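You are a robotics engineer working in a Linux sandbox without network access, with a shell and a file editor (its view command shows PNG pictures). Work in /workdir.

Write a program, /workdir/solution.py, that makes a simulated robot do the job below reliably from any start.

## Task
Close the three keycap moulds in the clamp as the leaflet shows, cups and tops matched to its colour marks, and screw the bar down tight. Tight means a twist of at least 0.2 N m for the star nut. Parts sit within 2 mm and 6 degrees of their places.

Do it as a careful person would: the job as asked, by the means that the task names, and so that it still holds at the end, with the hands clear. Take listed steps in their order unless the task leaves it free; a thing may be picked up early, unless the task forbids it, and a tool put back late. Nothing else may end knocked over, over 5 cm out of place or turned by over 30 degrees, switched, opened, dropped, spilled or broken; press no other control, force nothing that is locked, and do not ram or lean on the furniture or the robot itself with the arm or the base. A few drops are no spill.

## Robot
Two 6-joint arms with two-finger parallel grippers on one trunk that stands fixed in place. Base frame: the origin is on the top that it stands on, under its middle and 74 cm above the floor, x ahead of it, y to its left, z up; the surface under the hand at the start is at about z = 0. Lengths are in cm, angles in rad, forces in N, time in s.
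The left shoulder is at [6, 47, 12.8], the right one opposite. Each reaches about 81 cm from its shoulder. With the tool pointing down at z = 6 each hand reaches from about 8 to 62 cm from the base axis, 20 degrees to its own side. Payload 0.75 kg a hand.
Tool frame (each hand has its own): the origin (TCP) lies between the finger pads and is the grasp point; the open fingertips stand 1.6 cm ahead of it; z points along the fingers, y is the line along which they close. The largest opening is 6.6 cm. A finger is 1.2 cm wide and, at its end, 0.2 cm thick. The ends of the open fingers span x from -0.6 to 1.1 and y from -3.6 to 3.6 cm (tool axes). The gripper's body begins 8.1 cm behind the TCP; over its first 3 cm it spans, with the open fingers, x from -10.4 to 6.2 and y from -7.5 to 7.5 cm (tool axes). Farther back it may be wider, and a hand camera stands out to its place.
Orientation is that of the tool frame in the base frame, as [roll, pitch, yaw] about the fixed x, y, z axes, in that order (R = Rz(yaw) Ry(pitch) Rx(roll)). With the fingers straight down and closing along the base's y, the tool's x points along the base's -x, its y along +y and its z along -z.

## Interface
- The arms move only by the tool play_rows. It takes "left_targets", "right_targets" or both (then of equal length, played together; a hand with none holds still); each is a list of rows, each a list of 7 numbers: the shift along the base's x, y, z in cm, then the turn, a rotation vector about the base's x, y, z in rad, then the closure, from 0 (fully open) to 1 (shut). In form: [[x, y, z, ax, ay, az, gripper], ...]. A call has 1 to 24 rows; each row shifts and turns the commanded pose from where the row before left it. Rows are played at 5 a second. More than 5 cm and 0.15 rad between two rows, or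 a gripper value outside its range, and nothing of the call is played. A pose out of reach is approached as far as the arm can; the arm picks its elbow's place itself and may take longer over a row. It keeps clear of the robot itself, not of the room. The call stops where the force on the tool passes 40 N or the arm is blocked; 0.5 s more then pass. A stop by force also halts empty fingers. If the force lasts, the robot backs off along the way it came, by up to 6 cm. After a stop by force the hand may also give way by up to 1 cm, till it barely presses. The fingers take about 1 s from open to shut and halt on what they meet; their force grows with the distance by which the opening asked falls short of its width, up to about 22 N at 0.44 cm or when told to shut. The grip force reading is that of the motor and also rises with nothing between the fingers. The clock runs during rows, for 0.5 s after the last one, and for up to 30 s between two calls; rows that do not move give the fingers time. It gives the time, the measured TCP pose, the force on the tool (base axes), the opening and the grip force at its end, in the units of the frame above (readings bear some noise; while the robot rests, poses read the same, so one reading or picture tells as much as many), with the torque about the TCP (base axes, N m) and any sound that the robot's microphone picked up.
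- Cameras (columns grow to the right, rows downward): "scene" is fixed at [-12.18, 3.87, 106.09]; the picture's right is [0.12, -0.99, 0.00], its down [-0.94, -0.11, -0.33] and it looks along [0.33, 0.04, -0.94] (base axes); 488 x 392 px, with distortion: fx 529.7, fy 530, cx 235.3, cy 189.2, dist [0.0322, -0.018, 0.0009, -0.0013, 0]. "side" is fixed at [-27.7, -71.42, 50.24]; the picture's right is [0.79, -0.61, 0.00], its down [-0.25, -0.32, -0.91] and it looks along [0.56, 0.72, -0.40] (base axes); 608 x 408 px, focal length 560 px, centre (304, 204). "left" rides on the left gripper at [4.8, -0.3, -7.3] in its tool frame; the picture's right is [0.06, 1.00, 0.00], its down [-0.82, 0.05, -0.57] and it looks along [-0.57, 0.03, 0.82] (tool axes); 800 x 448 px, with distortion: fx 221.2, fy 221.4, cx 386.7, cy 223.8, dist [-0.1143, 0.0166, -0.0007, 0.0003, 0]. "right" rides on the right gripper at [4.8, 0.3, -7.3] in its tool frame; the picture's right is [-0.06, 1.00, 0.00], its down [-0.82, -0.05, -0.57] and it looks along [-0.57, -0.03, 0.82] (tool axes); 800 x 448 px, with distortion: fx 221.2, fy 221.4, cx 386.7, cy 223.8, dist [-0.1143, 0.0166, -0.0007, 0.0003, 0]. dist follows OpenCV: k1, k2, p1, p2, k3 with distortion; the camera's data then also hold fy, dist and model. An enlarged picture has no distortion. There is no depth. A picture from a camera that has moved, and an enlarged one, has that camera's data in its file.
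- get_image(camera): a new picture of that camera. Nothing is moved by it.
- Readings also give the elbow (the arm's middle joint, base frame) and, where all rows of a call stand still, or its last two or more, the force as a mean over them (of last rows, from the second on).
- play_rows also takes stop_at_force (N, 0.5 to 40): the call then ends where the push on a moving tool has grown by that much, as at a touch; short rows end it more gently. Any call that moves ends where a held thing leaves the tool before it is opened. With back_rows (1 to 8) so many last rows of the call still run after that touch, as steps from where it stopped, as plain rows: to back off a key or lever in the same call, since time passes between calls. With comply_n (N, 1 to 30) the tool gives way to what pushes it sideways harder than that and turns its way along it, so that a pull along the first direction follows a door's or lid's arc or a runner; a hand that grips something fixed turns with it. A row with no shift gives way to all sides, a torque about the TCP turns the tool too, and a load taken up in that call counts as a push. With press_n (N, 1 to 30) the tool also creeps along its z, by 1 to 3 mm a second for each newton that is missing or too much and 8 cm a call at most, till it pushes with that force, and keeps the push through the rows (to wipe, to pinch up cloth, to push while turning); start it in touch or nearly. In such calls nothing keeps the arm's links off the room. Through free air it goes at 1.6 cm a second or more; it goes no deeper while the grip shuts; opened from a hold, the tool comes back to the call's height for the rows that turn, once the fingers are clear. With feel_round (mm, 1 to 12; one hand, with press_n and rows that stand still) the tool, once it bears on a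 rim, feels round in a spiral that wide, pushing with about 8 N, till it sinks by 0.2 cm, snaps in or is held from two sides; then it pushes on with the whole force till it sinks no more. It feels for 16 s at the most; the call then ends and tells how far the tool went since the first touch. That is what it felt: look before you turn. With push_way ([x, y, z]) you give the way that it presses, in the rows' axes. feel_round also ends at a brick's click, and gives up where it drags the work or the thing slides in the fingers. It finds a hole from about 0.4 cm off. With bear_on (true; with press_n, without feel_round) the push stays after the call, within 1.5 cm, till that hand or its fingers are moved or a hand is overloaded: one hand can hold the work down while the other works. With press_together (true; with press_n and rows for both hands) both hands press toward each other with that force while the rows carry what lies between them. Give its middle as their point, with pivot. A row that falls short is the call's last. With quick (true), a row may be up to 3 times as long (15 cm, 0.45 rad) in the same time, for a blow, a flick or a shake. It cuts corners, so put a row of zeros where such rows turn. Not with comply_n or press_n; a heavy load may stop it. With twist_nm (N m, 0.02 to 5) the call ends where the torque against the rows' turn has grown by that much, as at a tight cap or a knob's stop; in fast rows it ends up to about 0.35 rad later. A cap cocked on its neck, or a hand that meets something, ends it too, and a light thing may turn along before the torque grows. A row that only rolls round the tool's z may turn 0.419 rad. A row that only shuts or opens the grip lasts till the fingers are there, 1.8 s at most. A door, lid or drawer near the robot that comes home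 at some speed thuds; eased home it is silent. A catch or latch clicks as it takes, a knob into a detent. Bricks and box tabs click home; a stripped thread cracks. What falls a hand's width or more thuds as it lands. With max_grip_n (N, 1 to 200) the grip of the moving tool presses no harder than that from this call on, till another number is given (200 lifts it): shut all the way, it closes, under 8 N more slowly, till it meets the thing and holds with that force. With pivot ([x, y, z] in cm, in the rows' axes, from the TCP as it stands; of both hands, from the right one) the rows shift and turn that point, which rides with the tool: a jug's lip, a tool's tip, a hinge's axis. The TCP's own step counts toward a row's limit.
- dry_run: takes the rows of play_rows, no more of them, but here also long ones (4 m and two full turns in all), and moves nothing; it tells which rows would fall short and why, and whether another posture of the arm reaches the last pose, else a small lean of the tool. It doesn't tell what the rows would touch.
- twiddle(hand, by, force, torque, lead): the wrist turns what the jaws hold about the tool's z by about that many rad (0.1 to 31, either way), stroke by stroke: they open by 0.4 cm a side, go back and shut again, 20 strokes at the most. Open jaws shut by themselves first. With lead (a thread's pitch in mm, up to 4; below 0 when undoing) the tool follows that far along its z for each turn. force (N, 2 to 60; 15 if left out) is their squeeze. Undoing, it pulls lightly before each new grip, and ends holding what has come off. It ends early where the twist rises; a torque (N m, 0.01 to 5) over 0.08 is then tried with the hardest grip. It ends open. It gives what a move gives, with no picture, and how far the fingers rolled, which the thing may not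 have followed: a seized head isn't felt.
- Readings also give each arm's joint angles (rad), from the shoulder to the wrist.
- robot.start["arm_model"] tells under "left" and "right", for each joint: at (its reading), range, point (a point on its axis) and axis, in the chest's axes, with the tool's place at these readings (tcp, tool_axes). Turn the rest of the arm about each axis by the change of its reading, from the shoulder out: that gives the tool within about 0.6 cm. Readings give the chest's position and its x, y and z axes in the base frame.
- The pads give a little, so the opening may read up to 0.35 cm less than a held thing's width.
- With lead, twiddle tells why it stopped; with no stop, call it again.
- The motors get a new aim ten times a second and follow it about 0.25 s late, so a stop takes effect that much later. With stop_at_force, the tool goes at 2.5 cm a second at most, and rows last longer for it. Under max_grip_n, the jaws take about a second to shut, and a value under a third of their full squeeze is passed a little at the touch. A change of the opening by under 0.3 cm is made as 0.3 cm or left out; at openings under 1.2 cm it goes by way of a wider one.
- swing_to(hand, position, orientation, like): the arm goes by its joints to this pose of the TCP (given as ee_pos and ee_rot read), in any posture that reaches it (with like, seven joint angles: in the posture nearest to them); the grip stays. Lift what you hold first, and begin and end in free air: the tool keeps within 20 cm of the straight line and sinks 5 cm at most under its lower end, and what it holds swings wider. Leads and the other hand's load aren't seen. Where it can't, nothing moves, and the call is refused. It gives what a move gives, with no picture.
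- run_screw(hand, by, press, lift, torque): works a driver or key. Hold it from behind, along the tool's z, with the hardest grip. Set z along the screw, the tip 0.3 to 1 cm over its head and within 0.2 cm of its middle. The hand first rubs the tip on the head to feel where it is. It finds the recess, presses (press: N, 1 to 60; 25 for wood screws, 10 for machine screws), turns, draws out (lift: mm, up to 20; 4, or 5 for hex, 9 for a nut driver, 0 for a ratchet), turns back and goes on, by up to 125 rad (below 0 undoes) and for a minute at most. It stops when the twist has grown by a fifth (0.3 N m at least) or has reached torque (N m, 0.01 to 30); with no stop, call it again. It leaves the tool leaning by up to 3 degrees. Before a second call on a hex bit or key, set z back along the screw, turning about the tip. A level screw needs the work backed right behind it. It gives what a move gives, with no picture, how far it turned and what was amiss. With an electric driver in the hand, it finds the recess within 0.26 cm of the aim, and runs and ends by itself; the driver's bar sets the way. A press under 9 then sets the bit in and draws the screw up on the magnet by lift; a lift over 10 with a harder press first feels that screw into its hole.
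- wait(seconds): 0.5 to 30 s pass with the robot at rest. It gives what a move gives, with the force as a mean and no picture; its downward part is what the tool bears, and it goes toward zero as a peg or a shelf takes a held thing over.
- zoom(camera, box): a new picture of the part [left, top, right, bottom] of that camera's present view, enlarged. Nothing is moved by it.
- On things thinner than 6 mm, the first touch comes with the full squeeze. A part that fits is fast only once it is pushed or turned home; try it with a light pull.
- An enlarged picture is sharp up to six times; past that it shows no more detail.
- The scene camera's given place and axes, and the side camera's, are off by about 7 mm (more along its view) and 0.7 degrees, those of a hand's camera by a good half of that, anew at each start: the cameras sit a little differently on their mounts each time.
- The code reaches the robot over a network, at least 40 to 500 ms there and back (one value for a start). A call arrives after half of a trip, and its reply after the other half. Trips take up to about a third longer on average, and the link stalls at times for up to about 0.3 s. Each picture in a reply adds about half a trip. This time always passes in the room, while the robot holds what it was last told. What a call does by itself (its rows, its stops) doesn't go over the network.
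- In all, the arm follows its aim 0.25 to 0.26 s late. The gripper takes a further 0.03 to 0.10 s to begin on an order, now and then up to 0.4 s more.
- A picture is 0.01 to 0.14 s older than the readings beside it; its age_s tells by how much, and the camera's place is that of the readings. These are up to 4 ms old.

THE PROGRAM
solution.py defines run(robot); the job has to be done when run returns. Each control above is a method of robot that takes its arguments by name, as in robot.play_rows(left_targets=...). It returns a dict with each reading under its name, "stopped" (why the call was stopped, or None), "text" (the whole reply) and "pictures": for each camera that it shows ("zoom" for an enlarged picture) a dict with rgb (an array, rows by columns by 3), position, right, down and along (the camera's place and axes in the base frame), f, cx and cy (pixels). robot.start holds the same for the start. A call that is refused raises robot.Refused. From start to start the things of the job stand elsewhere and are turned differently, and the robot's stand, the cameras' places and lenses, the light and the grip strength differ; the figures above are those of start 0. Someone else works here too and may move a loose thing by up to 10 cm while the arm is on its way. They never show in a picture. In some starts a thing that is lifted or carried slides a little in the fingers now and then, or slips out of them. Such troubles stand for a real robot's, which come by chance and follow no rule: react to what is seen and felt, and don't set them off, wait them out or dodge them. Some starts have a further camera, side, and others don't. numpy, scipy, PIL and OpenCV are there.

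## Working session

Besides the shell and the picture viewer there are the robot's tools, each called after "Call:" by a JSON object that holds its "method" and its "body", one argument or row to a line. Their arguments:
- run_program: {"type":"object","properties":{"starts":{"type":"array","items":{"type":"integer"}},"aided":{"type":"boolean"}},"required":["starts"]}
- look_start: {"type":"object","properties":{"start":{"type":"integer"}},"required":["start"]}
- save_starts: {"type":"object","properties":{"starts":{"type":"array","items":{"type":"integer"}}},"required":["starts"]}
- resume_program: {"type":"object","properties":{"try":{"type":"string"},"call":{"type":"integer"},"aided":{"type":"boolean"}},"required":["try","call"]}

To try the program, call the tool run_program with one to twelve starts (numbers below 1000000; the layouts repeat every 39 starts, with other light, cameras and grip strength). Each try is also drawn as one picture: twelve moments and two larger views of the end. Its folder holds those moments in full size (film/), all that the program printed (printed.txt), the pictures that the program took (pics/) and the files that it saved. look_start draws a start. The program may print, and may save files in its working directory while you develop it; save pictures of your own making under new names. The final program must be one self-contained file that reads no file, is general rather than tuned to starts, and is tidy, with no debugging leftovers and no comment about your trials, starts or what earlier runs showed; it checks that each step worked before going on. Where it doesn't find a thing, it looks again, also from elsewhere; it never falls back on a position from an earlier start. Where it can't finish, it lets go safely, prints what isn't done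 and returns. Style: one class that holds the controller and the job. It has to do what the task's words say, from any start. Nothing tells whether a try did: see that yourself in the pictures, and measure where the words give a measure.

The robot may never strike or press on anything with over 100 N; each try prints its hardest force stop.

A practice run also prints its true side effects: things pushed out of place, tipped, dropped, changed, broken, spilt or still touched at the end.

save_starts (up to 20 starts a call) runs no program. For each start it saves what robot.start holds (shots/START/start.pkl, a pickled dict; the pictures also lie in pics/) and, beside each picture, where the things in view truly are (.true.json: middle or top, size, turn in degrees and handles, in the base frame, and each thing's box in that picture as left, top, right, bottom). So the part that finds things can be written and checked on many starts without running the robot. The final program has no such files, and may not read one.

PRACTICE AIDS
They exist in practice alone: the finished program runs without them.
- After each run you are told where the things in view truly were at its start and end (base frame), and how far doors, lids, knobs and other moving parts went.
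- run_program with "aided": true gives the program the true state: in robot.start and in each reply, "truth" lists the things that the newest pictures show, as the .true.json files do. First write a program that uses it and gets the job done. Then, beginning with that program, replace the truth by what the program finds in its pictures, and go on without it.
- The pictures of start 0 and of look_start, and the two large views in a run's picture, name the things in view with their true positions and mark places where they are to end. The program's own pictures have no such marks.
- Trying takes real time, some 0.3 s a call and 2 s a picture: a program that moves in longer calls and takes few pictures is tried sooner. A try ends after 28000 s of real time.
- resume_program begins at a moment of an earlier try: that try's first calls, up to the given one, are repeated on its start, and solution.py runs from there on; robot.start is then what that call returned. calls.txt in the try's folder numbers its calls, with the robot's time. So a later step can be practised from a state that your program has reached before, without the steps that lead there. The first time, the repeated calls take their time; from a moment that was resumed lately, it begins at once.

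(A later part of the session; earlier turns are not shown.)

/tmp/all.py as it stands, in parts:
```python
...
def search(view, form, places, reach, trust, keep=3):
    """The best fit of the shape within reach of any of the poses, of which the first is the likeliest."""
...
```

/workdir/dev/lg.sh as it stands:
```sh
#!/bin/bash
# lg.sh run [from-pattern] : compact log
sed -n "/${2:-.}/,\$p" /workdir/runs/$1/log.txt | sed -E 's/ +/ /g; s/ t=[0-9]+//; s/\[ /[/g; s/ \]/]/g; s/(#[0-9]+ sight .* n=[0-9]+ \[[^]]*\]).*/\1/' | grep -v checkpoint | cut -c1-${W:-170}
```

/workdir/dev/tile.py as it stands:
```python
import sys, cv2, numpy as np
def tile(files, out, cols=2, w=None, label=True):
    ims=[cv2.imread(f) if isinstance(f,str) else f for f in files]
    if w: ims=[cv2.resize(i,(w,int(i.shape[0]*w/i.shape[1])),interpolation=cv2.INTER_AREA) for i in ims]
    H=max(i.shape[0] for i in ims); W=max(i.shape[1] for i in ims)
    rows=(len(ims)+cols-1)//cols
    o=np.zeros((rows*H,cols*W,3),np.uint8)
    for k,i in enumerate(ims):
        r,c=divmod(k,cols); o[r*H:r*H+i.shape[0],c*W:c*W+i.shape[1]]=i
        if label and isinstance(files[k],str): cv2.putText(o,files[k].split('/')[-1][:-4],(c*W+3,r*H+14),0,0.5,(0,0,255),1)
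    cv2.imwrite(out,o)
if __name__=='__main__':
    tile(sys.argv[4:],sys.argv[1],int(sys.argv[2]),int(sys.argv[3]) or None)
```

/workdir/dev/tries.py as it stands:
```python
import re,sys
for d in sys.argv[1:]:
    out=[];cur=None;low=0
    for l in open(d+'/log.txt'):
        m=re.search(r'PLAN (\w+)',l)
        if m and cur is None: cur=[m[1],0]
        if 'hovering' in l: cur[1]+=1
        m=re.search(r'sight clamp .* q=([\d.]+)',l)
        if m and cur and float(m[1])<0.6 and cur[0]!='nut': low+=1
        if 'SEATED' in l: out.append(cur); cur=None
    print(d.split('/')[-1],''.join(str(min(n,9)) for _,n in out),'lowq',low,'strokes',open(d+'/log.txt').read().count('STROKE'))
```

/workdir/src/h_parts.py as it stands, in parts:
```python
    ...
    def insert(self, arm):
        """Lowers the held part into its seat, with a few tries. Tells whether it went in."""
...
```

Call:
{"method": "run_program", "body": {
  "starts": [136,137,139,140,141,142,143,144,145,146,147,148]
}}

```text
start 136: the program ran to its end; ended at 1438 s after 1160 calls; force stops 0; side effects: none; picture: runs/076_start136/film.png
truly, at the start (base frame, cm): mould clamp middle [24.6, 4.1, 3.5], turned -96.0 degrees; mould cup middle [14.4, 11.9, 1.4], turned -129.0 degrees; mould cup middle [27.4, 23.3, 1.4], turned -175.0 degrees; mould cup middle [13.8, 24.2, 1.4], turned -55.0 degrees; stem core middle [26.7, -10.6, 1.2], turned 6.0 degrees; stem core middle [10.9, -6.2, 1.2], turned -55.0 degrees; stem core middle [33.1, -7.7, 1.2], turned 179.0 degrees; mould top middle [17.0, -18.4, 0.8], turned 106.0 degrees; mould top middle [8.5, 4.6, 0.8], turned -159.0 degrees; mould top middle [32.3, -26.0, 0.8], turned 17.0 degrees; pressure bar middle [33.9, 7.4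, 0.5], turned -84.0 degrees; star nut middle [30.2, -15.6, 0.7], turned 179.0 degrees; star nut middle [23.6, -30.4, 0.7], turned -170.0 degrees; mould leaflet middle [49.2, 23.4, 13.3], turned -88.0 degrees; green t-shirt middle [69.6, -30.0, 0.2], its own corners (two of the hem, then the upper outer ends) [[87.9, -16.5, 0.2], [87.8, -43.4, 0.5], [60.9, -50.9, 0.3], [60.9, -9.1, 0.3]], the middle of its top edge [53.6, -30.0, 0.2], 100% lying open; volume knob middle [34.2, 45.1, 0.8], turned -90.0 degrees
truly, at the end (base frame, cm): mould clamp middle [23.9, 4.3, 3.5], turned -97.0 degrees; mould cup middle [23.9, 4.3, 2.2], turned 83.0 degrees; mould cup middle [23.2, -1.6, 2.2], turned 83.0 degrees; mould cup middle [24.6, 10.3, 2.2], turned -97.0 degrees; stem core middle [23.2, -1.7, 3.1], turned -7.0 degrees; stem core middle [24.6, 10.2, 3.1], turned -97.0 degrees; stem core middle [23.9, 4.3, 3.1], turned 173.0 degrees; mould top middle [23.1, -1.7, 3.8], turned 83.0 degrees; mould top middle [24.6, 10.3, 3.8], turned 83.0 degrees; mould top middle [23.9, 4.3, 3.8], turned 83.0 degrees; pressure bar middle [23.9, 4.2, 5.1], turned -97.0 degrees; star nut middle [22.7, -5.8, 6.2], turned 149.0 degrees; star nut middle [25.1, 14.4, 6.2], turned 26.0 degrees; pad switch middle [19.8, 54.7, 0.8], turned -91.0 degrees; pad switch middle [24.6, 54.7, 0.8], turned -84.0 degrees; pad switch middle [19.8, 59.5, 0.8], turned -96.0 degrees
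The moulds are closed and both nuts are tight.

start 137: the program ran to its end; ended at 1874 s after 1347 calls; force stops 0; side effects: none; picture: runs/076_start137/film.png
truly, at the start (base frame, cm): mould clamp middle [24.9, -8.1, 3.5], turned -84.0 degrees; mould cup middle [25.7, 19.9, 1.4], turned -163.0 degrees; mould cup middle [24.9, 9.5, 1.4], turned 53.0 degrees; mould cup middle [17.3, 8.5, 1.4], turned -11.0 degrees; stem core middle [10.8, -20.5, 1.2], turned 116.0 degrees; stem core middle [6.0, -12.6, 1.2], turned 125.0 degrees; stem core middle [34.2, -37.3, 1.2], turned 136.0 degrees; mould top middle [47.0, -27.3, 0.8], turned 5.0 degrees; mould top middle [13.4, -9.7, 0.8], turned -155.0 degrees; mould top middle [20.9, -30.0, 0.8], turned -62.0 degrees; pressure bar middle [34.1, -3.8, 0.5], turned -86.0 degrees; star nut middle [12.8, 16.9, 0.7], turned 136.0 degrees; star nut middle [42.0, -20.5, 0.7], turned 135.0 degrees; pad keycap middle [34.2, 44.9, 0.6], turned -93.0 degrees; pad keycap middle [34.2, 49.7, 0.6], turned -87.0 degrees; volume knob middle [34.2, 40.1, 0.8], turned -90.0 degrees
truly, at the end (base frame, cm): mould clamp middle [23.4, -8.1, 3.5], turned -89.0 degrees; mould cup middle [23.4, -8.1, 2.2], turned -89.0 degrees; mould cup middle [23.5, -14.1, 2.2], turned 91.0 degrees; mould cup middle [23.3, -2.1, 2.2], turned -89.0 degrees; stem core middle [23.4, -8.1, 3.1], turned -179.0 degrees; stem core middle [23.5, -14.1, 3.1], turned -179.0 degrees; mould top middle [23.5, -14.1, 3.8], turned 91.0 degrees; mould top middle [23.3, -2.1, 3.8], turned -89.0 degrees; mould top middle [23.4, -8.1, 3.8], turned -89.0 degrees; pressure bar middle [23.5, -8.2, 5.1], turned -89.0 degrees; star nut middle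 [23.3, 2.1, 6.2], turned -147.0 degrees; star nut middle [23.6, -18.3, 6.2], turned 165.0 degrees; pad switch middle [24.6, 54.5, 0.8], turned -89.0 degrees; pad switch middle [19.8, 54.5, 0.8], turned -96.0 degrees; pad switch middle [24.6, 49.7, 0.8], turned -84.0 degrees; pad switch middle [19.8, 49.7, 0.8], turned -91.0 degrees
Trying again: the bar is not in the right hand.
Trying again: the bar is not in the right hand.
Trying again: the nut is not where it was.
The moulds are closed and both nuts are tight.

start 139: the program ran to its end; ended at 2064 s after 1259 calls; force stops 0; side effects: none; picture: runs/076_start139/film.png
truly, at the start (base frame, cm): mould clamp middle [23.5, 10.6, 3.5], turned -85.0 degrees; mould cup middle [33.4, 28.0, 1.4], turned -54.0 degrees; mould cup middle [22.0, 40.1, 1.4], turned 7.0 degrees; mould cup middle [2.8, 13.5, 1.4], turned 152.0 degrees; stem core middle [27.0, -4.7, 1.2], turned -108.0 degrees; stem core middle [7.6, -0.4, 1.2], turned -7.0 degrees; stem core middle [43.6, 0.9, 1.2], turned 138.0 degrees; mould top middle [14.1, 6.7, 0.8], turned 5.0 degrees; mould top middle [16.5, -6.2, 0.8], turned 100.0 degrees; mould top middle [26.0, -17.9, 0.8], turned 105.0 degrees; pressure bar middle [32.4, 9.7, 0.5], turned -91.0 degrees; star nut middle [12.3, 34.4, 0.7], turned -141.0 degrees; star nut middle [37.0, -5.0, 0.7], turned -169.0 degrees; mould leaflet middle [49.2, 26.5, 13.3], turned -92.0 degrees; green t-shirt middle [69.7, -20.0, 0.2], its own corners (two of the hem, then the upper outer ends) [[87.9, -6.5, 0.2], [87.9, -33.4, 0.5], [60.9, -40.9, 0.3], [60.9, 0.9, 0.3]], the middle of its top edge [53.6, -20.0, 0.2], 100% lying open
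truly, at the end (base frame, cm): mould clamp middle [23.0, 10.8, 3.5], turned -87.0 degrees; mould cup middle [22.9, 10.7, 2.2], turned 93.0 degrees; mould cup middle [23.3, 4.7, 2.2], turned -87.0 degrees; mould cup middle [22.7, 16.7, 2.2], turned 93.0 degrees; stem core middle [23.3, 4.8, 3.1], turned 93.0 degrees; stem core middle [23.0, 10.8, 3.1], turned -87.0 degrees; stem core middle [22.7, 16.8, 3.1], turned -177.0 degrees; mould top middle [23.3, 4.8, 3.8], turned -87.0 degrees; mould top middle [22.6, 16.8, 3.8], turned 93.0 degrees; mould top middle [22.9, 10.8, 3.8], turned 93.0 degrees; pressure bar middle [22.9, 10.9, 5.1], turned -87.0 degrees; star nut middle [22.4, 21.0, 6.2], turned 114.0 degrees; star nut middle [23.6, 0.6, 6.3], turned 158.0 degrees; pad switch middle [19.8, 55.1, 0.8], turned -94.0 degrees; pad switch middle [24.6, 59.9, 0.8], turned -92.0 degrees; pad switch middle [19.8, 59.9, 0.8], turned -86.0 degrees
The moulds are closed and both nuts are tight.

start 140: the program ran to its end; ended at 1406 s after 1144 calls; force stops 0; side effects: none; picture: runs/076_start140/film.png
truly, at the start (base frame, cm): mould clamp middle [23.7, 7.1, 3.5], turned -100.0 degrees; mould cup middle [32.0, 44.6, 1.4], turned 44.0 degrees; mould cup middle [4.4, 14.2, 1.4], turned 32.0 degrees; mould cup middle [13.9, 6.9, 1.4], turned 99.0 degrees; stem core middle [22.0, -12.2, 1.2], turned -105.0 degrees; stem core middle [34.0, 26.7, 1.2], turned 22.0 degrees; stem core middle [6.6, 5.6, 1.2], turned -140.0 degrees; mould top middle [42.5, 4.2, 0.8], turned -90.0 degrees; mould top middle [8.2, -7.2, 0.8], turned 17.0 degrees; mould top middle [34.3, -23.1, 0.8], turned -67.0 degrees; pressure bar middle [34.6, 7.0, 0.5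], turned -89.0 degrees; star nut middle [23.4, 35.1, 0.7], turned 97.0 degrees; star nut middle [41.3, -4.4, 0.7], turned -68.0 degrees; mould leaflet middle [48.5, 30.5, 13.3], turned -92.0 degrees; green t-shirt middle [69.6, -20.0, 0.2], its own corners (two of the hem, then the upper outer ends) [[87.9, -6.5, 0.2], [87.8, -33.4, 0.5], [60.9, -40.9, 0.3], [60.9, 0.9, 0.3]], the middle of its top edge [53.6, -20.0, 0.2], 100% lying open
truly, at the end (base frame, cm): mould clamp middle [22.5, 7.9, 3.5], turned -101.0 degrees; mould cup middle [22.4, 7.8, 2.2], turned 79.0 degrees; mould cup middle [21.3, 1.9, 2.2], turned 79.0 degrees; mould cup middle [23.6, 13.7, 2.2], turned 79.0 degrees; stem core middle [21.4, 2.0, 3.1], turned -101.0 degrees; stem core middle [22.5, 7.9, 3.1], turned 169.0 degrees; mould top middle [21.4, 2.0, 3.8], turned -101.0 degrees; mould top middle [23.7, 13.7, 3.8], turned -101.0 degrees; mould top middle [22.4, 7.9, 3.8], turned 79.0 degrees; pressure bar middle [22.4, 8.0, 5.1], turned 79.0 degrees; star nut middle [24.5, 17.9, 6.2], turned -41.0 degrees; star nut middle [20.5, -2.1, 6.3], turned 17.0 degrees; pad switch middle [19.8, 55.1, 0.8], turned -94.0 degrees; pad switch middle [19.8, 59.9, 0.8], turned -86.0 degrees; pad switch middle [24.6, 59.9, 0.8], turned -92.0 degrees; pad keycap middle [29.4, 55.1, 0.6], turned -88.0 degrees
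The moulds are closed and both nuts are tight.

start 141: the program ran to its end; ended at 1563 s after 1215 calls; force stops 0; side effects: none; picture: runs/076_start141/film.png
truly, at the start (base frame, cm): mould clamp middle [26.6, 1.6, 3.5], turned -95.0 degrees; mould cup middle [8.1, -9.9, 1.4], turned 27.0 degrees; mould cup middle [28.5, 33.6, 1.4], turned -159.0 degrees; mould cup middle [9.1, 1.9, 1.4], turned -170.0 degrees; stem core middle [37.9, 1.5, 1.2], turned -16.0 degrees; stem core middle [18.3, 11.5, 1.2], turned -50.0 degrees; stem core middle [9.5, -24.4, 1.2], turned -27.0 degrees; mould top middle [20.6, 21.1, 0.8], turned -8.0 degrees; mould top middle [46.5, -14.4, 0.8], turned -111.0 degrees; mould top middle [11.1, -32.6, 0.8], turned -114.0 degrees; pressure bar middle [39.8, -29.7, 0.5], turned 148.0 degrees; star nut middle [37.6, 24.8, 0.7], turned -38.0 degrees; star nut middle [15.1, -0.3, 0.7], turned -67.0 degrees; mould leaflet middle [54.2, 13.9, 13.3], turned -92.0 degrees
truly, at the end (base frame, cm): mould clamp middle [24.7, 1.1, 3.5], turned -99.0 degrees; mould cup middle [24.7, 1.2, 2.2], turned 81.0 degrees; mould cup middle [23.7, -4.7, 2.2], turned -99.0 degrees; mould cup middle [25.7, 7.1, 2.2], turned -99.0 degrees; stem core middle [25.7, 7.1, 3.1], turned 81.0 degrees; stem core middle [24.6, 1.1, 3.1], turned -99.0 degrees; stem core middle [23.8, -4.8, 3.1], turned -9.0 degrees; mould top middle [23.7, -4.8, 3.8], turned 81.0 degrees; mould top middle [25.7, 7.1, 3.8], turned 81.0 degrees; mould top middle [24.6, 1.1, 3.8], turned -99.0 degrees; pressure bar middle [24.7, 1.1, 5.1], turned -99.0 degrees; star nut middle [26.3, 11.2, 6.2], turned -159.0 degrees; star nut middle [23.1, -8.9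, 6.2], turned -80.0 degrees; pad switch middle [19.8, 54.7, 0.8], turned -91.0 degrees; pad switch middle [24.6, 54.7, 0.8], turned -84.0 degrees; pad switch middle [19.8, 59.5, 0.8], turned -96.0 degrees
The moulds are closed and both nuts are tight.

start 142: the program ran to its end; ended at 1461 s after 1142 calls; force stops 0; side effects: none; picture: runs/076_start142/film.png
truly, at the start (base frame, cm): mould clamp middle [26.4, 2.0, 3.5], turned -89.0 degrees; mould cup middle [14.9, 17.2, 1.4], turned 75.0 degrees; mould cup middle [9.4, 7.8, 1.4], turned 62.0 degrees; mould cup middle [16.2, 28.7, 1.4], turned 41.0 degrees; stem core middle [19.1, -0.3, 1.2], turned -83.0 degrees; stem core middle [25.7, -13.6, 1.2], turned -104.0 degrees; stem core middle [29.3, -22.4, 1.2], turned 130.0 degrees; mould top middle [16.9, -13.6, 0.8], turned 112.0 degrees; mould top middle [42.8, -4.7, 0.8], turned -28.0 degrees; mould top middle [17.1, -25.1, 0.8], turned -157.0 degrees; pressure bar middle [34.8, 1.7, 0.5], turned -90.0 degrees; star nut middle [23.9, 29.9, 0.7], turned 162.0 degrees; star nut middle [14.0, -4.2, 0.7], turned 59.0 degrees; mould leaflet middle [48.5, 21.8, 13.3], turned -88.0 degrees; green t-shirt middle [69.7, -30.0, 0.2], its own corners (two of the hem, then the upper outer ends) [[87.9, -16.5, 0.2], [87.9, -43.4, 0.5], [60.9, -50.9, 0.3], [60.9, -9.1, 0.3]], the middle of its top edge [53.6, -30.0, 0.2], 100% lying open; volume knob middle [34.2, 45.1, 0.8], turned -90.0 degrees
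truly, at the end (base frame, cm): mould clamp middle [24.9, 2.7, 3.5], turned -93.0 degrees; mould cup middle [24.9, 2.8, 2.2], turned 87.0 degrees; mould cup middle [24.7, -3.2, 2.2], turned 88.0 degrees; mould cup middle [25.1, 8.8, 2.2], turned 87.0 degrees; stem core middle [25.1, 8.7, 3.1], turned -93.0 degrees; stem core middle [24.8, 2.8, 3.1], turned -93.0 degrees; stem core middle [24.7, -3.3, 3.1], turned 178.0 degrees; mould top middle [24.6, -3.3, 3.8], turned 88.0 degrees; mould top middle [25.1, 8.7, 3.8], turned -93.0 degrees; mould top middle [24.9, 2.8, 3.8], turned -93.0 degrees; pressure bar middle [25.0, 2.7, 5.1], turned -93.0 degrees; star nut middle [25.4, 12.9, 6.2], turned 83.0 degrees; star nut middle [24.4, -7.4, 6.2], turned 46.0 degrees; pad switch middle [19.8, 54.7, 0.8], turned -91.0 degrees; pad switch middle [19.8, 59.5, 0.8], turned -96.0 degrees; pad switch middle [24.6, 54.7, 0.8], turned -84.0 degrees
The moulds are closed and both nuts are tight.

start 143: the program ran to its end; ended at 1594 s after 1287 calls; force stops 0; side effects: none; picture: runs/076_start143/film.png
truly, at the start (base frame, cm): mould clamp middle [24.9, 9.7, 3.5], turned -85.0 degrees; mould cup middle [13.3, 34.9, 1.4], turned -23.0 degrees; mould cup middle [13.7, 10.9, 1.4], turned 114.0 degrees; mould cup middle [42.3, -0.5, 1.4], turned 5.0 degrees; stem core middle [26.0, 34.7, 1.2], turned 119.0 degrees; stem core middle [6.6, 13.3, 1.2], turned -1.0 degrees; stem core middle [9.2, 4.0, 1.2], turned 9.0 degrees; mould top middle [14.1, -5.8, 0.8], turned -122.0 degrees; mould top middle [12.4, -12.2, 0.8], turned -90.0 degrees; mould top middle [30.3, -8.2, 0.8], turned 136.0 degrees; pressure bar middle [34.1, 19.6, 0.5], turned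 -87.0 degrees; star nut middle [3.4, 21.8, 0.7], turned 53.0 degrees; star nut middle [32.6, -21.0, 0.7], turned 81.0 degrees; mould leaflet middle [48.6, 25.6, 13.3], turned -88.0 degrees
truly, at the end (base frame, cm): mould clamp middle [23.6, 10.3, 3.5], turned -90.0 degrees; mould cup middle [23.6, 10.3, 2.2], turned 90.0 degrees; mould cup middle [23.6, 4.3, 2.2], turned 90.0 degrees; mould cup middle [23.6, 16.3, 2.2], turned -90.0 degrees; stem core middle [23.5, 10.3, 3.1], turned 90.0 degrees; stem core middle [23.6, 16.3, 3.1], turned -90.0 degrees; mould top middle [23.6, 4.3, 3.8], turned -90.0 degrees; mould top middle [23.6, 16.3, 3.8], turned 90.0 degrees; mould top middle [23.6, 10.3, 3.8], turned 90.0 degrees; pressure bar middle [23.6, 10.4, 5.1], turned -90.0 degrees; star nut middle [23.6, 20.5, 6.2], turned -20.0 degrees; star nut middle [23.6, 0.1, 6.3], turned 149.0 degrees; pad switch middle [19.8, 55.1, 0.8], turned -94.0 degrees; pad switch middle [24.6, 59.9, 0.8], turned -92.0 degrees; pad switch middle [19.8, 59.9, 0.8], turned -86.0 degrees; pad keycap middle [29.4, 55.1, 0.6], turned -88.0 degrees
The moulds are closed and both nuts are tight.

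start 144: the program ran to its end; ended at 1624 s after 1240 calls; force stops 0; side effects: none; picture: runs/076_start144/film.png
truly, at the start (base frame, cm): mould clamp middle [22.6, -1.8, 3.5], turned -91.0 degrees; mould cup middle [10.8, 10.7, 1.4], turned -46.0 degrees; mould cup middle [15.6, 20.2, 1.4], turned -90.0 degrees; mould cup middle [23.4, 23.4, 1.4], turned 139.0 degrees; stem core middle [11.8, 2.4, 1.2], turned 141.0 degrees; stem core middle [25.9, 17.3, 1.2], turned 19.0 degrees; stem core middle [8.2, -5.1, 1.2], turned 4.0 degrees; mould top middle [32.0, -34.5, 0.8], turned -8.0 degrees; mould top middle [16.1, -18.7, 0.8], turned -2.0 degrees; mould top middle [34.1, -26.2, 0.8], turned -109.0 degrees; pressure bar middle [34.3, 6.9, 0.5], turned -86.0 degrees; star nut middle [33.3, 27.8, 0.7], turned 27.0 degrees; star nut middle [33.8, -11.2, 0.7], turned 122.0 degrees; mould leaflet middle [53.2, 15.9, 13.3], turned -88.0 degrees; green t-shirt middle [69.6, -30.0, 0.2], its own corners (two of the hem, then the upper outer ends) [[87.9, -16.5, 0.2], [87.8, -43.4, 0.5], [60.9, -50.9, 0.3], [60.9, -9.1, 0.3]], the middle of its top edge [53.6, -30.0, 0.2], 100% lying open; volume knob middle [34.2, 45.1, 0.8], turned -90.0 degrees
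truly, at the end (base frame, cm): mould clamp middle [21.6, -1.9, 3.5], turned -94.0 degrees; mould cup middle [21.6, -1.9, 2.2], turned -93.0 degrees; mould cup middle [21.3, -7.9, 2.2], turned -94.0 degrees; mould cup middle [22.0, 4.1, 2.2], turned 86.0 degrees; stem core middle [21.6, -1.9, 3.1], turned 87.0 degrees; stem core middle [22.0, 4.1, 3.1], turned -4.0 degrees; stem core middle [21.3, -7.9, 3.1], turned -4.0 degrees; mould top middle [21.3, -7.9, 3.8], turned 86.0 degrees; mould top middle [22.0, 4.1, 3.8], turned -94.0 degrees; mould top middle [21.6, -1.9, 3.8], turned -93.0 degrees; pressure bar middle [21.7, -2.0, 5.1], turned -94.0 degrees; star nut middle [22.3, 8.3, 6.2], turned 27.0 degrees; star nut middle [21.0, -12.1, 6.2], turned 113.0 degrees; pad switch middle [19.8, 54.7, 0.8], turned -91.0 degrees; pad switch middle [19.8, 59.5, 0.8], turned -96.0 degrees; pad switch middle [24.6, 54.7, 0.8], turned -84.0 degrees
The moulds are closed and both nuts are tight.

start 145: the program ran to its end; ended at 1889 s after 1284 calls; force stops 0; side effects: none; picture: runs/076_start145/film.png
truly, at the start (base frame, cm): mould clamp middle [26.0, 12.7, 3.5], turned -90.0 degrees; mould cup middle [29.5, 44.1, 1.4], turned 144.0 degrees; mould cup middle [16.2, 9.3, 1.4], turned 133.0 degrees; mould cup middle [14.2, 29.2, 1.4], turned -163.0 degrees; stem core middle [23.8, 31.6, 1.2], turned -147.0 degrees; stem core middle [39.0, -11.1, 1.2], turned 12.0 degrees; stem core middle [15.3, 1.4, 1.2], turned -132.0 degrees; mould top middle [36.0, -20.3, 0.8], turned 106.0 degrees; mould top middle [30.2, -9.2, 0.8], turned -118.0 degrees; mould top middle [23.2, -21.5, 0.8], turned -74.0 degrees; pressure bar middle [33.5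, 10.0, 0.5], turned -90.0 degrees; star nut middle [30.5, 32.0, 0.7], turned 92.0 degrees; star nut middle [18.9, -12.3, 0.7], turned 31.0 degrees; mould leaflet middle [47.7, 32.3, 13.3], turned -90.0 degrees; volume knob middle [34.2, 55.1, 0.8], turned -90.0 degrees; pad keycap middle [29.4, 55.1, 0.6], turned -88.0 degrees
truly, at the end (base frame, cm): mould clamp middle [25.1, 12.9, 3.5], turned -94.0 degrees; mould cup middle [25.0, 12.9, 2.2], turned 86.0 degrees; mould cup middle [24.7, 6.9, 2.2], turned 86.0 degrees; mould cup middle [25.4, 18.8, 2.2], turned 86.0 degrees; stem core middle [25.4, 18.9, 3.1], turned 176.0 degrees; stem core middle [24.7, 6.9, 3.1], turned 176.0 degrees; stem core middle [25.0, 12.9, 3.1], turned 176.0 degrees; mould top middle [24.8, 6.9, 3.8], turned -94.0 degrees; mould top middle [25.4, 18.9, 3.8], turned 86.0 degrees; mould top middle [25.0, 12.9, 3.8], turned 86.0 degrees; pressure bar middle [25.0, 13.0, 5.1], turned 86.0 degrees; star nut middle [25.8, 23.1, 6.2], turned 47.0 degrees; star nut middle [24.4, 2.7, 6.3], turned 26.0 degrees; pad switch middle [19.8, 55.1, 0.8], turned -94.0 degrees; pad switch middle [19.8, 59.9, 0.8], turned -86.0 degrees; pad switch middle [24.6, 59.9, 0.8], turned -92.0 degrees
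The moulds are closed and both nuts are tight.

start 146: the program ran to its end; ended at 1803 s after 1196 calls; force stops 0; side effects: none; picture: runs/076_start146/film.png
truly, at the start (base frame, cm): mould clamp middle [26.7, -11.1, 3.5], turned -91.0 degrees; mould cup middle [4.7, -18.3, 1.4], turned 64.0 degrees; mould cup middle [14.1, 14.3, 1.4], turned -29.0 degrees; mould cup middle [23.1, 9.1, 1.4], turned -104.0 degrees; stem core middle [41.8, -25.5, 1.2], turned -69.0 degrees; stem core middle [36.5, -26.7, 1.2], turned 96.0 degrees; stem core middle [17.0, -6.3, 1.2], turned -68.0 degrees; mould top middle [37.0, -37.6, 0.8], turned 25.0 degrees; mould top middle [16.5, -30.3, 0.8], turned 3.0 degrees; mould top middle [10.2, -8.6, 0.8], turned 113.0 degrees; pressure bar middle [34.0, -10.3, 0.5], turned -91.0 degrees; star nut middle [8.2, 6.7, 0.7], turned -155.0 degrees; star nut middle [18.0, -20.4, 0.7], turned -35.0 degrees; pad keycap middle [34.2, 44.7, 0.6], turned -87.0 degrees; pad keycap middle [34.2, 49.5, 0.6], turned -94.0 degrees; pad keycap middle [34.2, 39.9, 0.6], turned -93.0 degrees
truly, at the end (base frame, cm): mould clamp middle [26.1, -11.0, 3.5], turned -89.0 degrees; mould cup middle [26.1, -11.0, 2.2], turned 91.0 degrees; mould cup middle [26.2, -17.0, 2.2], turned 91.0 degrees; mould cup middle [26.0, -5.0, 2.2], turned 91.0 degrees; stem core middle [26.1, -11.0, 3.1], turned -89.0 degrees; stem core middle [26.0, -5.0, 3.1], turned -179.0 degrees; stem core middle [26.2, -17.0, 3.1], turned -89.0 degrees; mould top middle [26.2, -17.0, 3.8], turned 91.0 degrees; mould top middle [26.0, -5.0, 3.8], turned 91.0 degrees; mould top middle [26.1, -11.0, 3.8], turned -89.0 degrees; pressure bar middle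 [26.2, -11.1, 5.1], turned -89.0 degrees; star nut middle [26.2, -21.2, 6.2], turned -141.0 degrees; star nut middle [26.0, -0.8, 6.2], turned -141.0 degrees; thumb nut middle [19.8, 59.0, 0.5], turned -90.0 degrees; pad switch middle [19.8, 49.5, 0.8], turned -96.0 degrees; pad switch middle [24.6, 49.5, 0.8], turned -89.0 degrees
The moulds are closed and both nuts are tight.

start 147: the program ran to its end; ended at 1600 s after 1287 calls; force stops 0; side effects: none; picture: runs/076_start147/film.png
truly, at the start (base frame, cm): mould clamp middle [25.7, 0.6, 3.5], turned -87.0 degrees; mould cup middle [6.7, 7.4, 1.4], turned 63.0 degrees; mould cup middle [24.5, 17.4, 1.4], turned -81.0 degrees; mould cup middle [31.6, 38.3, 1.4], turned -25.0 degrees; stem core middle [14.7, 21.5, 1.2], turned -24.0 degrees; stem core middle [11.3, -13.6, 1.2], turned 32.0 degrees; stem core middle [33.2, -27.0, 1.2], turned -133.0 degrees; mould top middle [44.7, -2.3, 0.8], turned -86.0 degrees; mould top middle [52.1, -9.2, 0.8], turned -134.0 degrees; mould top middle [27.2, -15.5, 0.8], turned 84.0 degrees; pressure bar middle [33.2, 3.1, 0.5], turned -88.0 degrees; star nut middle [20.4, 30.5, 0.7], turned 162.0 degrees; star nut middle [45.3, -26.9, 0.7], turned 136.0 degrees; mould leaflet middle [48.0, 25.3, 13.3], turned -95.0 degrees; green t-shirt middle [69.6, -25.0, 0.2], its own corners (two of the hem, then the upper outer ends) [[87.9, -11.5, 0.2], [87.8, -38.4, 0.5], [60.9, -45.9, 0.3], [60.9, -4.1, 0.3]], the middle of its top edge [53.6, -25.0, 0.2], 100% lying open
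truly, at the end (base frame, cm): mould clamp middle [23.6, 0.6, 3.5], turned -91.0 degrees; mould cup middle [23.7, 0.6, 2.2], turned -91.0 degrees; mould cup middle [23.5, -5.4, 2.2], turned 89.0 degrees; mould cup middle [23.8, 6.6, 2.2], turned -91.0 degrees; stem core middle [23.9, 6.6, 3.1], turned -1.0 degrees; stem core middle [23.5, -5.4, 3.1], turned 89.0 degrees; stem core middle [23.7, 0.6, 3.1], turned -91.0 degrees; mould top middle [23.5, -5.4, 3.8], turned 89.0 degrees; mould top middle [23.9, 6.6, 3.8], turned -91.0 degrees; mould top middle [23.7, 0.6, 3.8], turned 89.0 degrees; pressure bar middle [23.6, 0.5, 5.1], turned -91.0 degrees; star nut middle [23.9, 10.8, 6.2], turned 42.0 degrees; star nut middle [23.4, -9.6, 6.2], turned 171.0 degrees; pad switch middle [24.6, 54.9, 0.8], turned -92.0 degrees; pad switch middle [19.8, 54.9, 0.8], turned -86.0 degrees; pad switch middle [24.6, 59.7, 0.8], turned -84.0 degrees
Trying again: the fingers have not got round the cup.
Trying again: the bar is not where it was.
The moulds are closed and both nuts are tight.

start 148: the program ran to its end; ended at 1558 s after 1253 calls; force stops 0; side effects: none; picture: runs/076_start148/film.png
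truly, at the start (base frame, cm): mould clamp middle [24.7, -3.3, 3.5], turned -89.0 degrees; mould cup middle [15.9, 14.8, 1.4], turned -105.0 degrees; mould cup middle [28.6, 16.5, 1.4], turned -12.0 degrees; mould cup middle [28.1, 26.2, 1.4], turned -102.0 degrees; stem core middle [15.6, -12.1, 1.2], turned -127.0 degrees; stem core middle [13.0, -1.6, 1.2], turned 82.0 degrees; stem core middle [36.6, -26.2, 1.2], turned -47.0 degrees; mould top middle [10.0, 5.4, 0.8], turned 134.0 degrees; mould top middle [24.0, -22.2, 0.8], turned -171.0 degrees; mould top middle [42.9, -7.4, 0.8], turned -141.0 degrees; pressure bar middle [33.2, -1.8, 0.5], turned -82.0 degrees; star nut middle [12.2, 25.5, 0.7], turned 172.0 degrees; star nut middle [29.9, -27.5, 0.7], turned 68.0 degrees; mould leaflet middle [49.2, 20.3, 13.3], turned -89.0 degrees
truly, at the end (base frame, cm): mould clamp middle [24.3, -2.9, 3.5], turned -88.0 degrees; mould cup middle [24.3, -2.9, 2.2], turned -88.0 degrees; mould cup middle [24.5, -8.9, 2.2], turned 92.0 degrees; mould cup middle [24.0, 3.1, 2.2], turned -88.0 degrees; stem core middle [24.3, -2.9, 3.1], turned -88.0 degrees; stem core middle [24.0, 3.0, 3.1], turned 2.0 degrees; stem core middle [24.5, -9.0, 3.1], turned 2.0 degrees; mould top middle [24.5, -9.0, 3.8], turned 92.0 degrees; mould top middle [24.0, 3.0, 3.8], turned 92.0 degrees; mould top middle [24.3, -2.9, 3.8], turned -88.0 degrees; pressure bar middle [24.3, -3.0, 5.1], turned -88.0 degrees; star nut middle [23.9, 7.2, 6.2], turned 152.0 degrees; star nut middle [24.6, -13.1, 6.2], turned 32.0 degrees; pad switch middle [19.8, 54.7, 0.8], turned -91.0 degrees; pad switch middle [24.6, 54.7, 0.8], turned -84.0 degrees; pad switch middle [19.8, 59.5, 0.8], turned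 -96.0 degrees
The moulds are closed and both nuts are tight.
```

```bash
cd /workdir; cp final_v2.py solution.py
```

```text
(no output)
```

```bash
cd /workdir; python3 - <<'EOF'
import re,glob,numpy as np
res={}
for f in sorted(glob.glob('runs/076_start*/log.txt')):
    last=None
    for l in open(f):
        m=re.search(r'\] lower \[([^\]]*)\] \[([^\]]*)\]',l)
        if m: last=(float(m.group(1).split()[2]),float(m.group(2).split()[2]))
        m=re.search(r'SEATED (\w+)',l)
        if m and last: res.setdefault(m.group(1),[]).append(last); last=None
for k,v in res.items():
    v=np.array(v); print(k,len(v),np.percentile(v[:,0],[0,5,25,50,75,95,100]).round(1),np.percentile(v[:,1],[0,5,50,95,100]).round(1))
EOF
python3 dev/tries.py runs/076_start*; W=150 dev/lg.sh 076_start137 "PLAN bar" | sed '/SEATED bar/q' | grep -v -E "\] lower|studs" | head -70
```

```text
cup 36 [-6.  -5.8 -4.9 -0.4 -0.1  0.2  0.5] [ 2.3  7.2  9.9 14.  15.1]
core 36 [-0.4 -0.3 -0.1  0.1  0.3  0.8  1.1] [0.8 1.4 3.1 5.4 7.9]
top 36 [-0.3 -0.2 -0.   0.2  0.7  1.6  2.2] [0.7 1.1 2.3 3.6 4.1]
bar 12 [-0.6  0.1  0.7  1.1  1.8  2.7  3.6] [ 4.4  6.2  9.2 11.4 11.7]
nut 24 [-0.4 -0.3  0.1  0.3  0.5  0.9  1. ] [ 6.1  9.1 11.2 12.8 12.8]
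076_start136 111111111131 lowq 0 strokes 9
076_start137 111121111111 lowq 0 strokes 11
076_start139 111111111111 lowq 0 strokes 10
076_start140 211111211111 lowq 0 strokes 9
076_start141 111111111111 lowq 0 strokes 10
076_start142 111111111111 lowq 0 strokes 10
076_start143 111111111121 lowq 0 strokes 10
076_start144 111111111311 lowq 0 strokes 11
076_start145 113112111111 lowq 0 strokes 10
076_start146 111111111121 lowq 0 strokes 9
076_start147 111111111111 lowq 0 strokes 11
076_start148 111111131111 lowq 0 strokes 10
[515] PLAN bar 0.1275569165590584 ('right', 0, False)
[519] #126 sight bar [33.64 -2.9 0.08 -0.95 0.68 93.6] q=0.90 n=259 [0.28 0.23 0.89 0.55 1.6 0.13]
[523] #127 sight bar [33.68 -2.84 0.01 0.28 -0.41 93.69] q=0.91 n=259 [0.25 0.21 0.57 0.39 1.54 0.1]
[531] at grip [-0.6 0.2 0.6 0.4 -0.1 -0.1] [-4.2 -6.4 0.5 0.07 -0.04 -0.05]
[532] gap 2.96 26.3
[536] #128 hold bar [33.77 -2.85 2.47 0.09 0.43 93.76] q=0.86 n=418 [0.06 0.07 0.21 0.13 0.28 0.03] [0.6 -0.7 0.3 -0. 0. 0.]
[537] stopped stopped in row 4 (right hand): the held thing left the tool; the commanded pose is now the measured one 0.0 [-1.2 -2.1 -0.9 0. -0.06 -0.
[537] MISHAP the bar is not in the right hand
[554] leaflet [41.7 9.91 0. 0. 0. -85.78]
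[554] discovered bar [33.525 -3.003] 0.7663675680824863
[554] PLAN bar 0.13202695562797198 ('right', 0, False)
[558] #129 sight bar [33.75 -3.08 0.04 0.03 0.37 95.76] q=0.90 n=259 [0.27 0.26 0.89 0.59 1.57 0.12]
[561] #130 sight bar [33.88 -3.07 -0.08 0.19 -0.43 95.88] q=0.91 n=262 [0.24 0.21 0.57 0.41 1.49 0.1]
[566] at grip [0.2 -0.8 0.4 -0.1 -0.1 0.1] [-0.4 -0.5 -3.7 0.03 -0.07 0.05]
[567] gap 2.96 26.2
[571] #131 hold bar [33.86 -3.27 2.48 -0.19 0.78 95.65] q=0.86 n=420 [0.06 0.07 0.2 0.12 0.27 0.03] [0.8 -0.2 -0. -0. 0.2 0.2]
[572] stopped stopped in row 4 (right hand): the held thing left the tool; the commanded pose is now the measured one 0.0 [2.3 1.9 1.1 -0.05 -0.03 0.0
[572] MISHAP the bar is not in the right hand
[590] leaflet [41.7 9.91 0. 0. 0. -85.77]
[590] discovered bar [33.876 -3.33] 0.7613902403194783
[590] PLAN bar 0.1353123562499942 ('right', 0, False)
[594] #132 sight bar [34.16 -3.34 0.07 -0.45 0.31 97.01] q=0.89 n=262 [0.27 0.22 0.95 0.62 1.56 0.12]
[598] #133 sight bar [34.2 -3.36 -0.05 0.3 -0.31 97.12] q=0.90 n=258 [0.26 0.21 0.63 0.47 1.54 0.11]
[606] at grip [0.1 -0.2 -0.1 0.6 -0.4 -0.2] [0.7 1.5 2.5 -0.07 0.04 -0.08]
[607] gap 2.96 25.7
[611] #134 hold bar [33.9 -3.67 2.37 0.68 1.14 96.74] q=0.85 n=418 [0.06 0.08 0.21 0.13 0.27 0.03] [0.8 -0.2 -0.2 -0. -0.5 0.4]
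[616] #135 hold bar [21.38 -7.6 8.67 -0.12 -0.52 95.99] q=0.80 n=417 [0.07 0.08 0.21 0.13 0.28 0.04] [0.1 0.2 -0.1 -0. 0.1 -0.1]
[616] #136 sight clamp [24.16 -7.13 -0.23 0.41 0.42 96.22] q=0.78 n=346 [0.42 0.3 0.59 0.3 0.46 0.19]
[622] #139 hold bar [26.9 -6.54 8.59 1.04 -0.01 96.7] q=0.82 n=417 [0.06 0.07 0.21 0.13 0.27 0.04] [0. -0. 0.6 -0. -0.3 0.1]
[622] #140 sight clamp [24.32 -7.21 0.09 0.66 0.83 96.03] q=0.78 n=362 [0.41 0.22 0.56 0.28 0.44 0.16]
[634] hovering 0 [-0. 0.3 -27.6 0. 0. -0.1] [1. 2.3 -4. -0.02 -0.09 -0.06] -0.4
[642] #143 hold bar [24.43 -7.14 6.05 -0.17 0.1 96.47] q=0.81 n=415 [0.06 0.08 0.25 0.15 0.27 0.03] [0. -0. -0.4 -0. 0.5 -0.1]
[642] ENDS [0.1 -0.4 15.3 0.1 0.3 14.5]
[648] #144 hold bar [24.44 -7.07 5.09 -0.02 0.26 96.12] q=0.80 n=416 [0.07 0.08 0.24 0.14 0.28 0.03] [-0. 0. 0.1 -0. 0.3 0.]
[648] ENDS [0.5 0.3 5.7 0.5 -0.5 5.]
[649] stopped stopped in row 2 (right hand): it sank and bears again, or is held from two sides; the commanded pose is now the measured one 2.96 [-1. 
[653] #145 hold bar [24.55 -7.18 4.54 0.24 -0.34 96.35] q=0.83 n=418 [0.06 0.07 0.24 0.14 0.27 0.03] [-0.1 0. -0.3 -0. -0.3 -0.]
[653] ENDS [-1.1 -1.3 -0.8 -1.1 -1.1 0.]
[658] #146 sight clamp [24.52 -7.13 0.04 -0.15 -0.47 96.35] q=0.79 n=721 [0.13 0.21 0.32 0.21 0.23 0.09]
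[658] #147 on clamp bar [24.56 -7.22 4.72 -1.68 -0.89 96.32] q=0.88 n=255 [0.35 0.19 0.79 0.56 2.42 0.1] REL [-0.06 -0.1 0.12 -1.58 0.58 -0.01]
[658] ENDS [-0.6 -1. 2.2 -0.6 -1.1 0.1]
[658] SEATED bar
```

View /workdir/runs/076_start137/film.png

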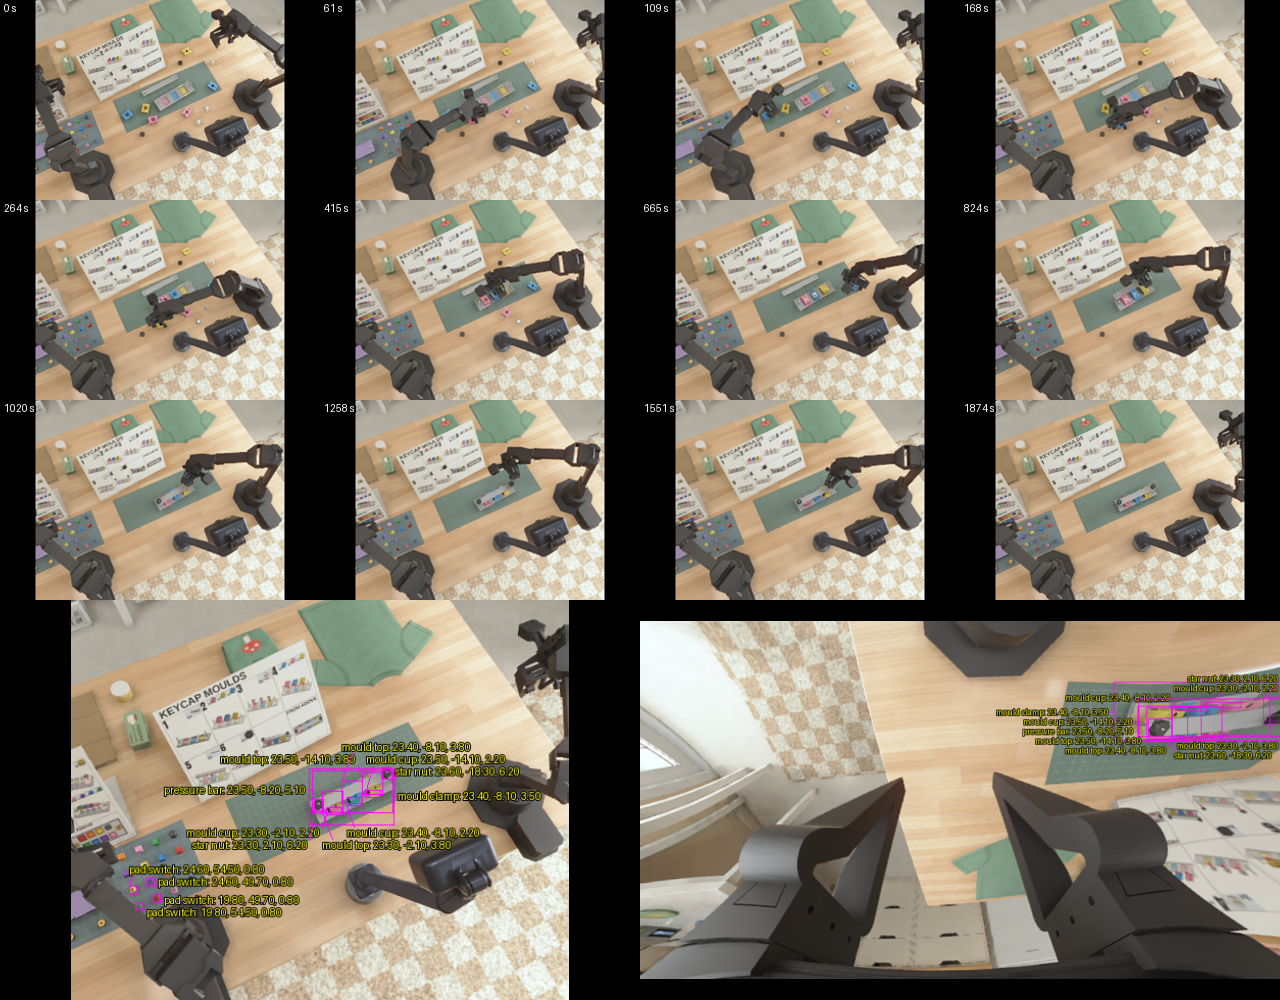

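```bash
cd /workdir; grep -A1 -H "held thing left" runs/*/log.txt | cut -c1-150; grep -H "is not in the" runs/*/printed.txt | cut -c1-120; cat > /tmp/ends.py <<'EOF'
import glob,sys,cv2,numpy as np
sys.path.insert(0,'/workdir/dev')
from tile import tile
fs=[]
for d in sorted(glob.glob('/workdir/runs/076_start*')):
    f=sorted(glob.glob(d+'/ov/*on clamp_bar.jpg'))[-1]
    im=cv2.imread(f); cv2.putText(im,d[-3:],(5,30),0,1,(0,0,255),2); fs.append(im)
tile(fs,'/tmp/a.png',4,480)
EOF
python3 /tmp/ends.py
```

```text
runs/035_start2/log.txt:[1047 t=1616] stopped stopped in row 3 (right hand): the held thing left the tool; the commanded pose is now the measured one 
runs/035_start2/log.txt-[1047 t=1616] 4 -0.969 0.0 [-0.7  -0.3   0.3   0.06 -0.04 -0.09] [-0.714 -0.263 -0.411] st position: [0.01, 0.01, 12.79]
--
runs/035_start2/log.txt:stopped in row 3 (right hand): the held thing left the tool; the commanded pose is now the measured one
runs/035_start2/log.txt-[1048 t=1616]     [([24.7, -0.2, 3.5], -91.0, 0), ([24.6, -0.2, 5.1], 89.0, 0), ([24.9, 10.0, 6.2], -10.0, 0), ([24.5, -10.4, 
--
runs/041_start49/log.txt:[472 t=689] stopped stopped in row 6 (right hand): the held thing left the tool; the commanded pose is now the measured one 0
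runs/041_start49/log.txt-[472 t=689] MISHAP the bar is not in the right hand
--
runs/048_start46/log.txt:[264 t=290] stopped stopped in row 11 (right hand): the held thing left the tool; the commanded pose is now the measured one 
--
runs/048_start50/log.txt:[155 t=192] stopped stopped in row 15 (left hand): the held thing left the tool; the commanded pose is now the measured one 0
--
runs/048_start52/log.txt:[87 t=114] stopped stopped in row 10 (left hand): the held thing left the tool; the commanded pose is now the measured one 0.
--
runs/059_start114/log.txt:[585 t=936] stopped stopped in row 4 (left hand): the held thing left the tool; the commanded pose is now the measured one 0
runs/059_start114/log.txt-[585 t=936] MISHAP the bar is not in the left hand
--
runs/059_start114/log.txt:[624 t=985] stopped stopped in row 5 (left hand): the held thing left the tool; the commanded pose is now the measured one 0
runs/059_start114/log.txt-[624 t=985] MISHAP the bar is not in the left hand
--
runs/062_start98/log.txt:[531 t=731] stopped stopped in row 4 (right hand): the held thing left the tool; the commanded pose is now the measured one 0
runs/062_start98/log.txt-[531 t=731] MISHAP the bar is not in the right hand
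--
runs/076_start137/log.txt:[537 t=736] stopped stopped in row 4 (right hand): the held thing left the tool; the commanded pose is now the measured one 
runs/076_start137/log.txt-[537 t=736] MISHAP the bar is not in the right hand
--
runs/076_start137/log.txt:[572 t=774] stopped stopped in row 4 (right hand): the held thing left the tool; the commanded pose is now the measured one 
runs/076_start137/log.txt-[572 t=774] MISHAP the bar is not in the right hand
runs/030_start1/printed.txt:Trying again: the nut is not in the right hand.
runs/041_start46/printed.txt:Trying again: the nut is not in the right hand.
runs/041_start46/printed.txt:Trying again: the nut is not in the right hand.
runs/041_start46/printed.txt:Trying again: the nut is not in the right hand.
runs/041_start46/printed.txt:Trying again: the nut is not in the right hand.
runs/041_start46/printed.txt:Trying again: the nut is not in the right hand.
runs/041_start46/printed.txt:Trying again: the nut is not in the right hand.
runs/041_start46/printed.txt:Trying again: the nut is not in the right hand.
runs/041_start46/printed.txt:Trying again: the nut is not in the right hand.
runs/041_start46/printed.txt:Trying again: the nut is not in the right hand.
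runs/041_start46/printed.txt:Trying again: the nut is not in the right hand.
runs/041_start49/printed.txt:Trying again: the bar is not in the right hand.
runs/045_start50/printed.txt:    raise RuntimeError(f'the {arm.load.sort.name} is not in the {arm.name} hand')
runs/045_start50/printed.txt:RuntimeError: the bar is not in the left hand
runs/048_start46/printed.txt:    raise RuntimeError(f'the {arm.load.sort.name} is not in the {arm.name} hand')
runs/048_start46/printed.txt:RuntimeError: the bar is not in the right hand
runs/048_start50/printed.txt:    raise RuntimeError(f'the {arm.load.sort.name} is not in the {arm.name} hand')
runs/048_start50/printed.txt:RuntimeError: the bar is not in the left hand
runs/048_start52/printed.txt:    raise RuntimeError(f'the {arm.load.sort.name} is not in the {arm.name} hand')
runs/048_start52/printed.txt:RuntimeError: the bar is not in the left hand
runs/057_start60/printed.txt:Trying again: the bar is not in the right hand.
runs/057_start60/printed.txt:Trying again: the bar is not in the right hand.
runs/057_start60/printed.txt:Trying again: the bar is not in the right hand.
runs/057_start60/printed.txt:Trying again: the bar is not in the right hand.
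runs/057_start60/printed.txt:Trying again: the bar is not in the right hand.
runs/057_start60/printed.txt:Trying again: the bar is not in the right hand.
runs/057_start60/printed.txt:Trying again: the bar is not in the right hand.
runs/057_start60/printed.txt:Trying again: the bar is not in the right hand.
runs/057_start60/printed.txt:Trying again: the bar is not in the right hand.
runs/057_start60/printed.txt:Trying again: the bar is not in the right hand.
runs/059_start114/printed.txt:Trying again: the bar is not in the left hand.
runs/059_start114/printed.txt:Trying again: the bar is not in the left hand.
runs/062_start98/printed.txt:Trying again: the bar is not in the right hand.
runs/076_start137/printed.txt:Trying again: the bar is not in the right hand.
runs/076_start137/printed.txt:Trying again: the bar is not in the right hand.
```

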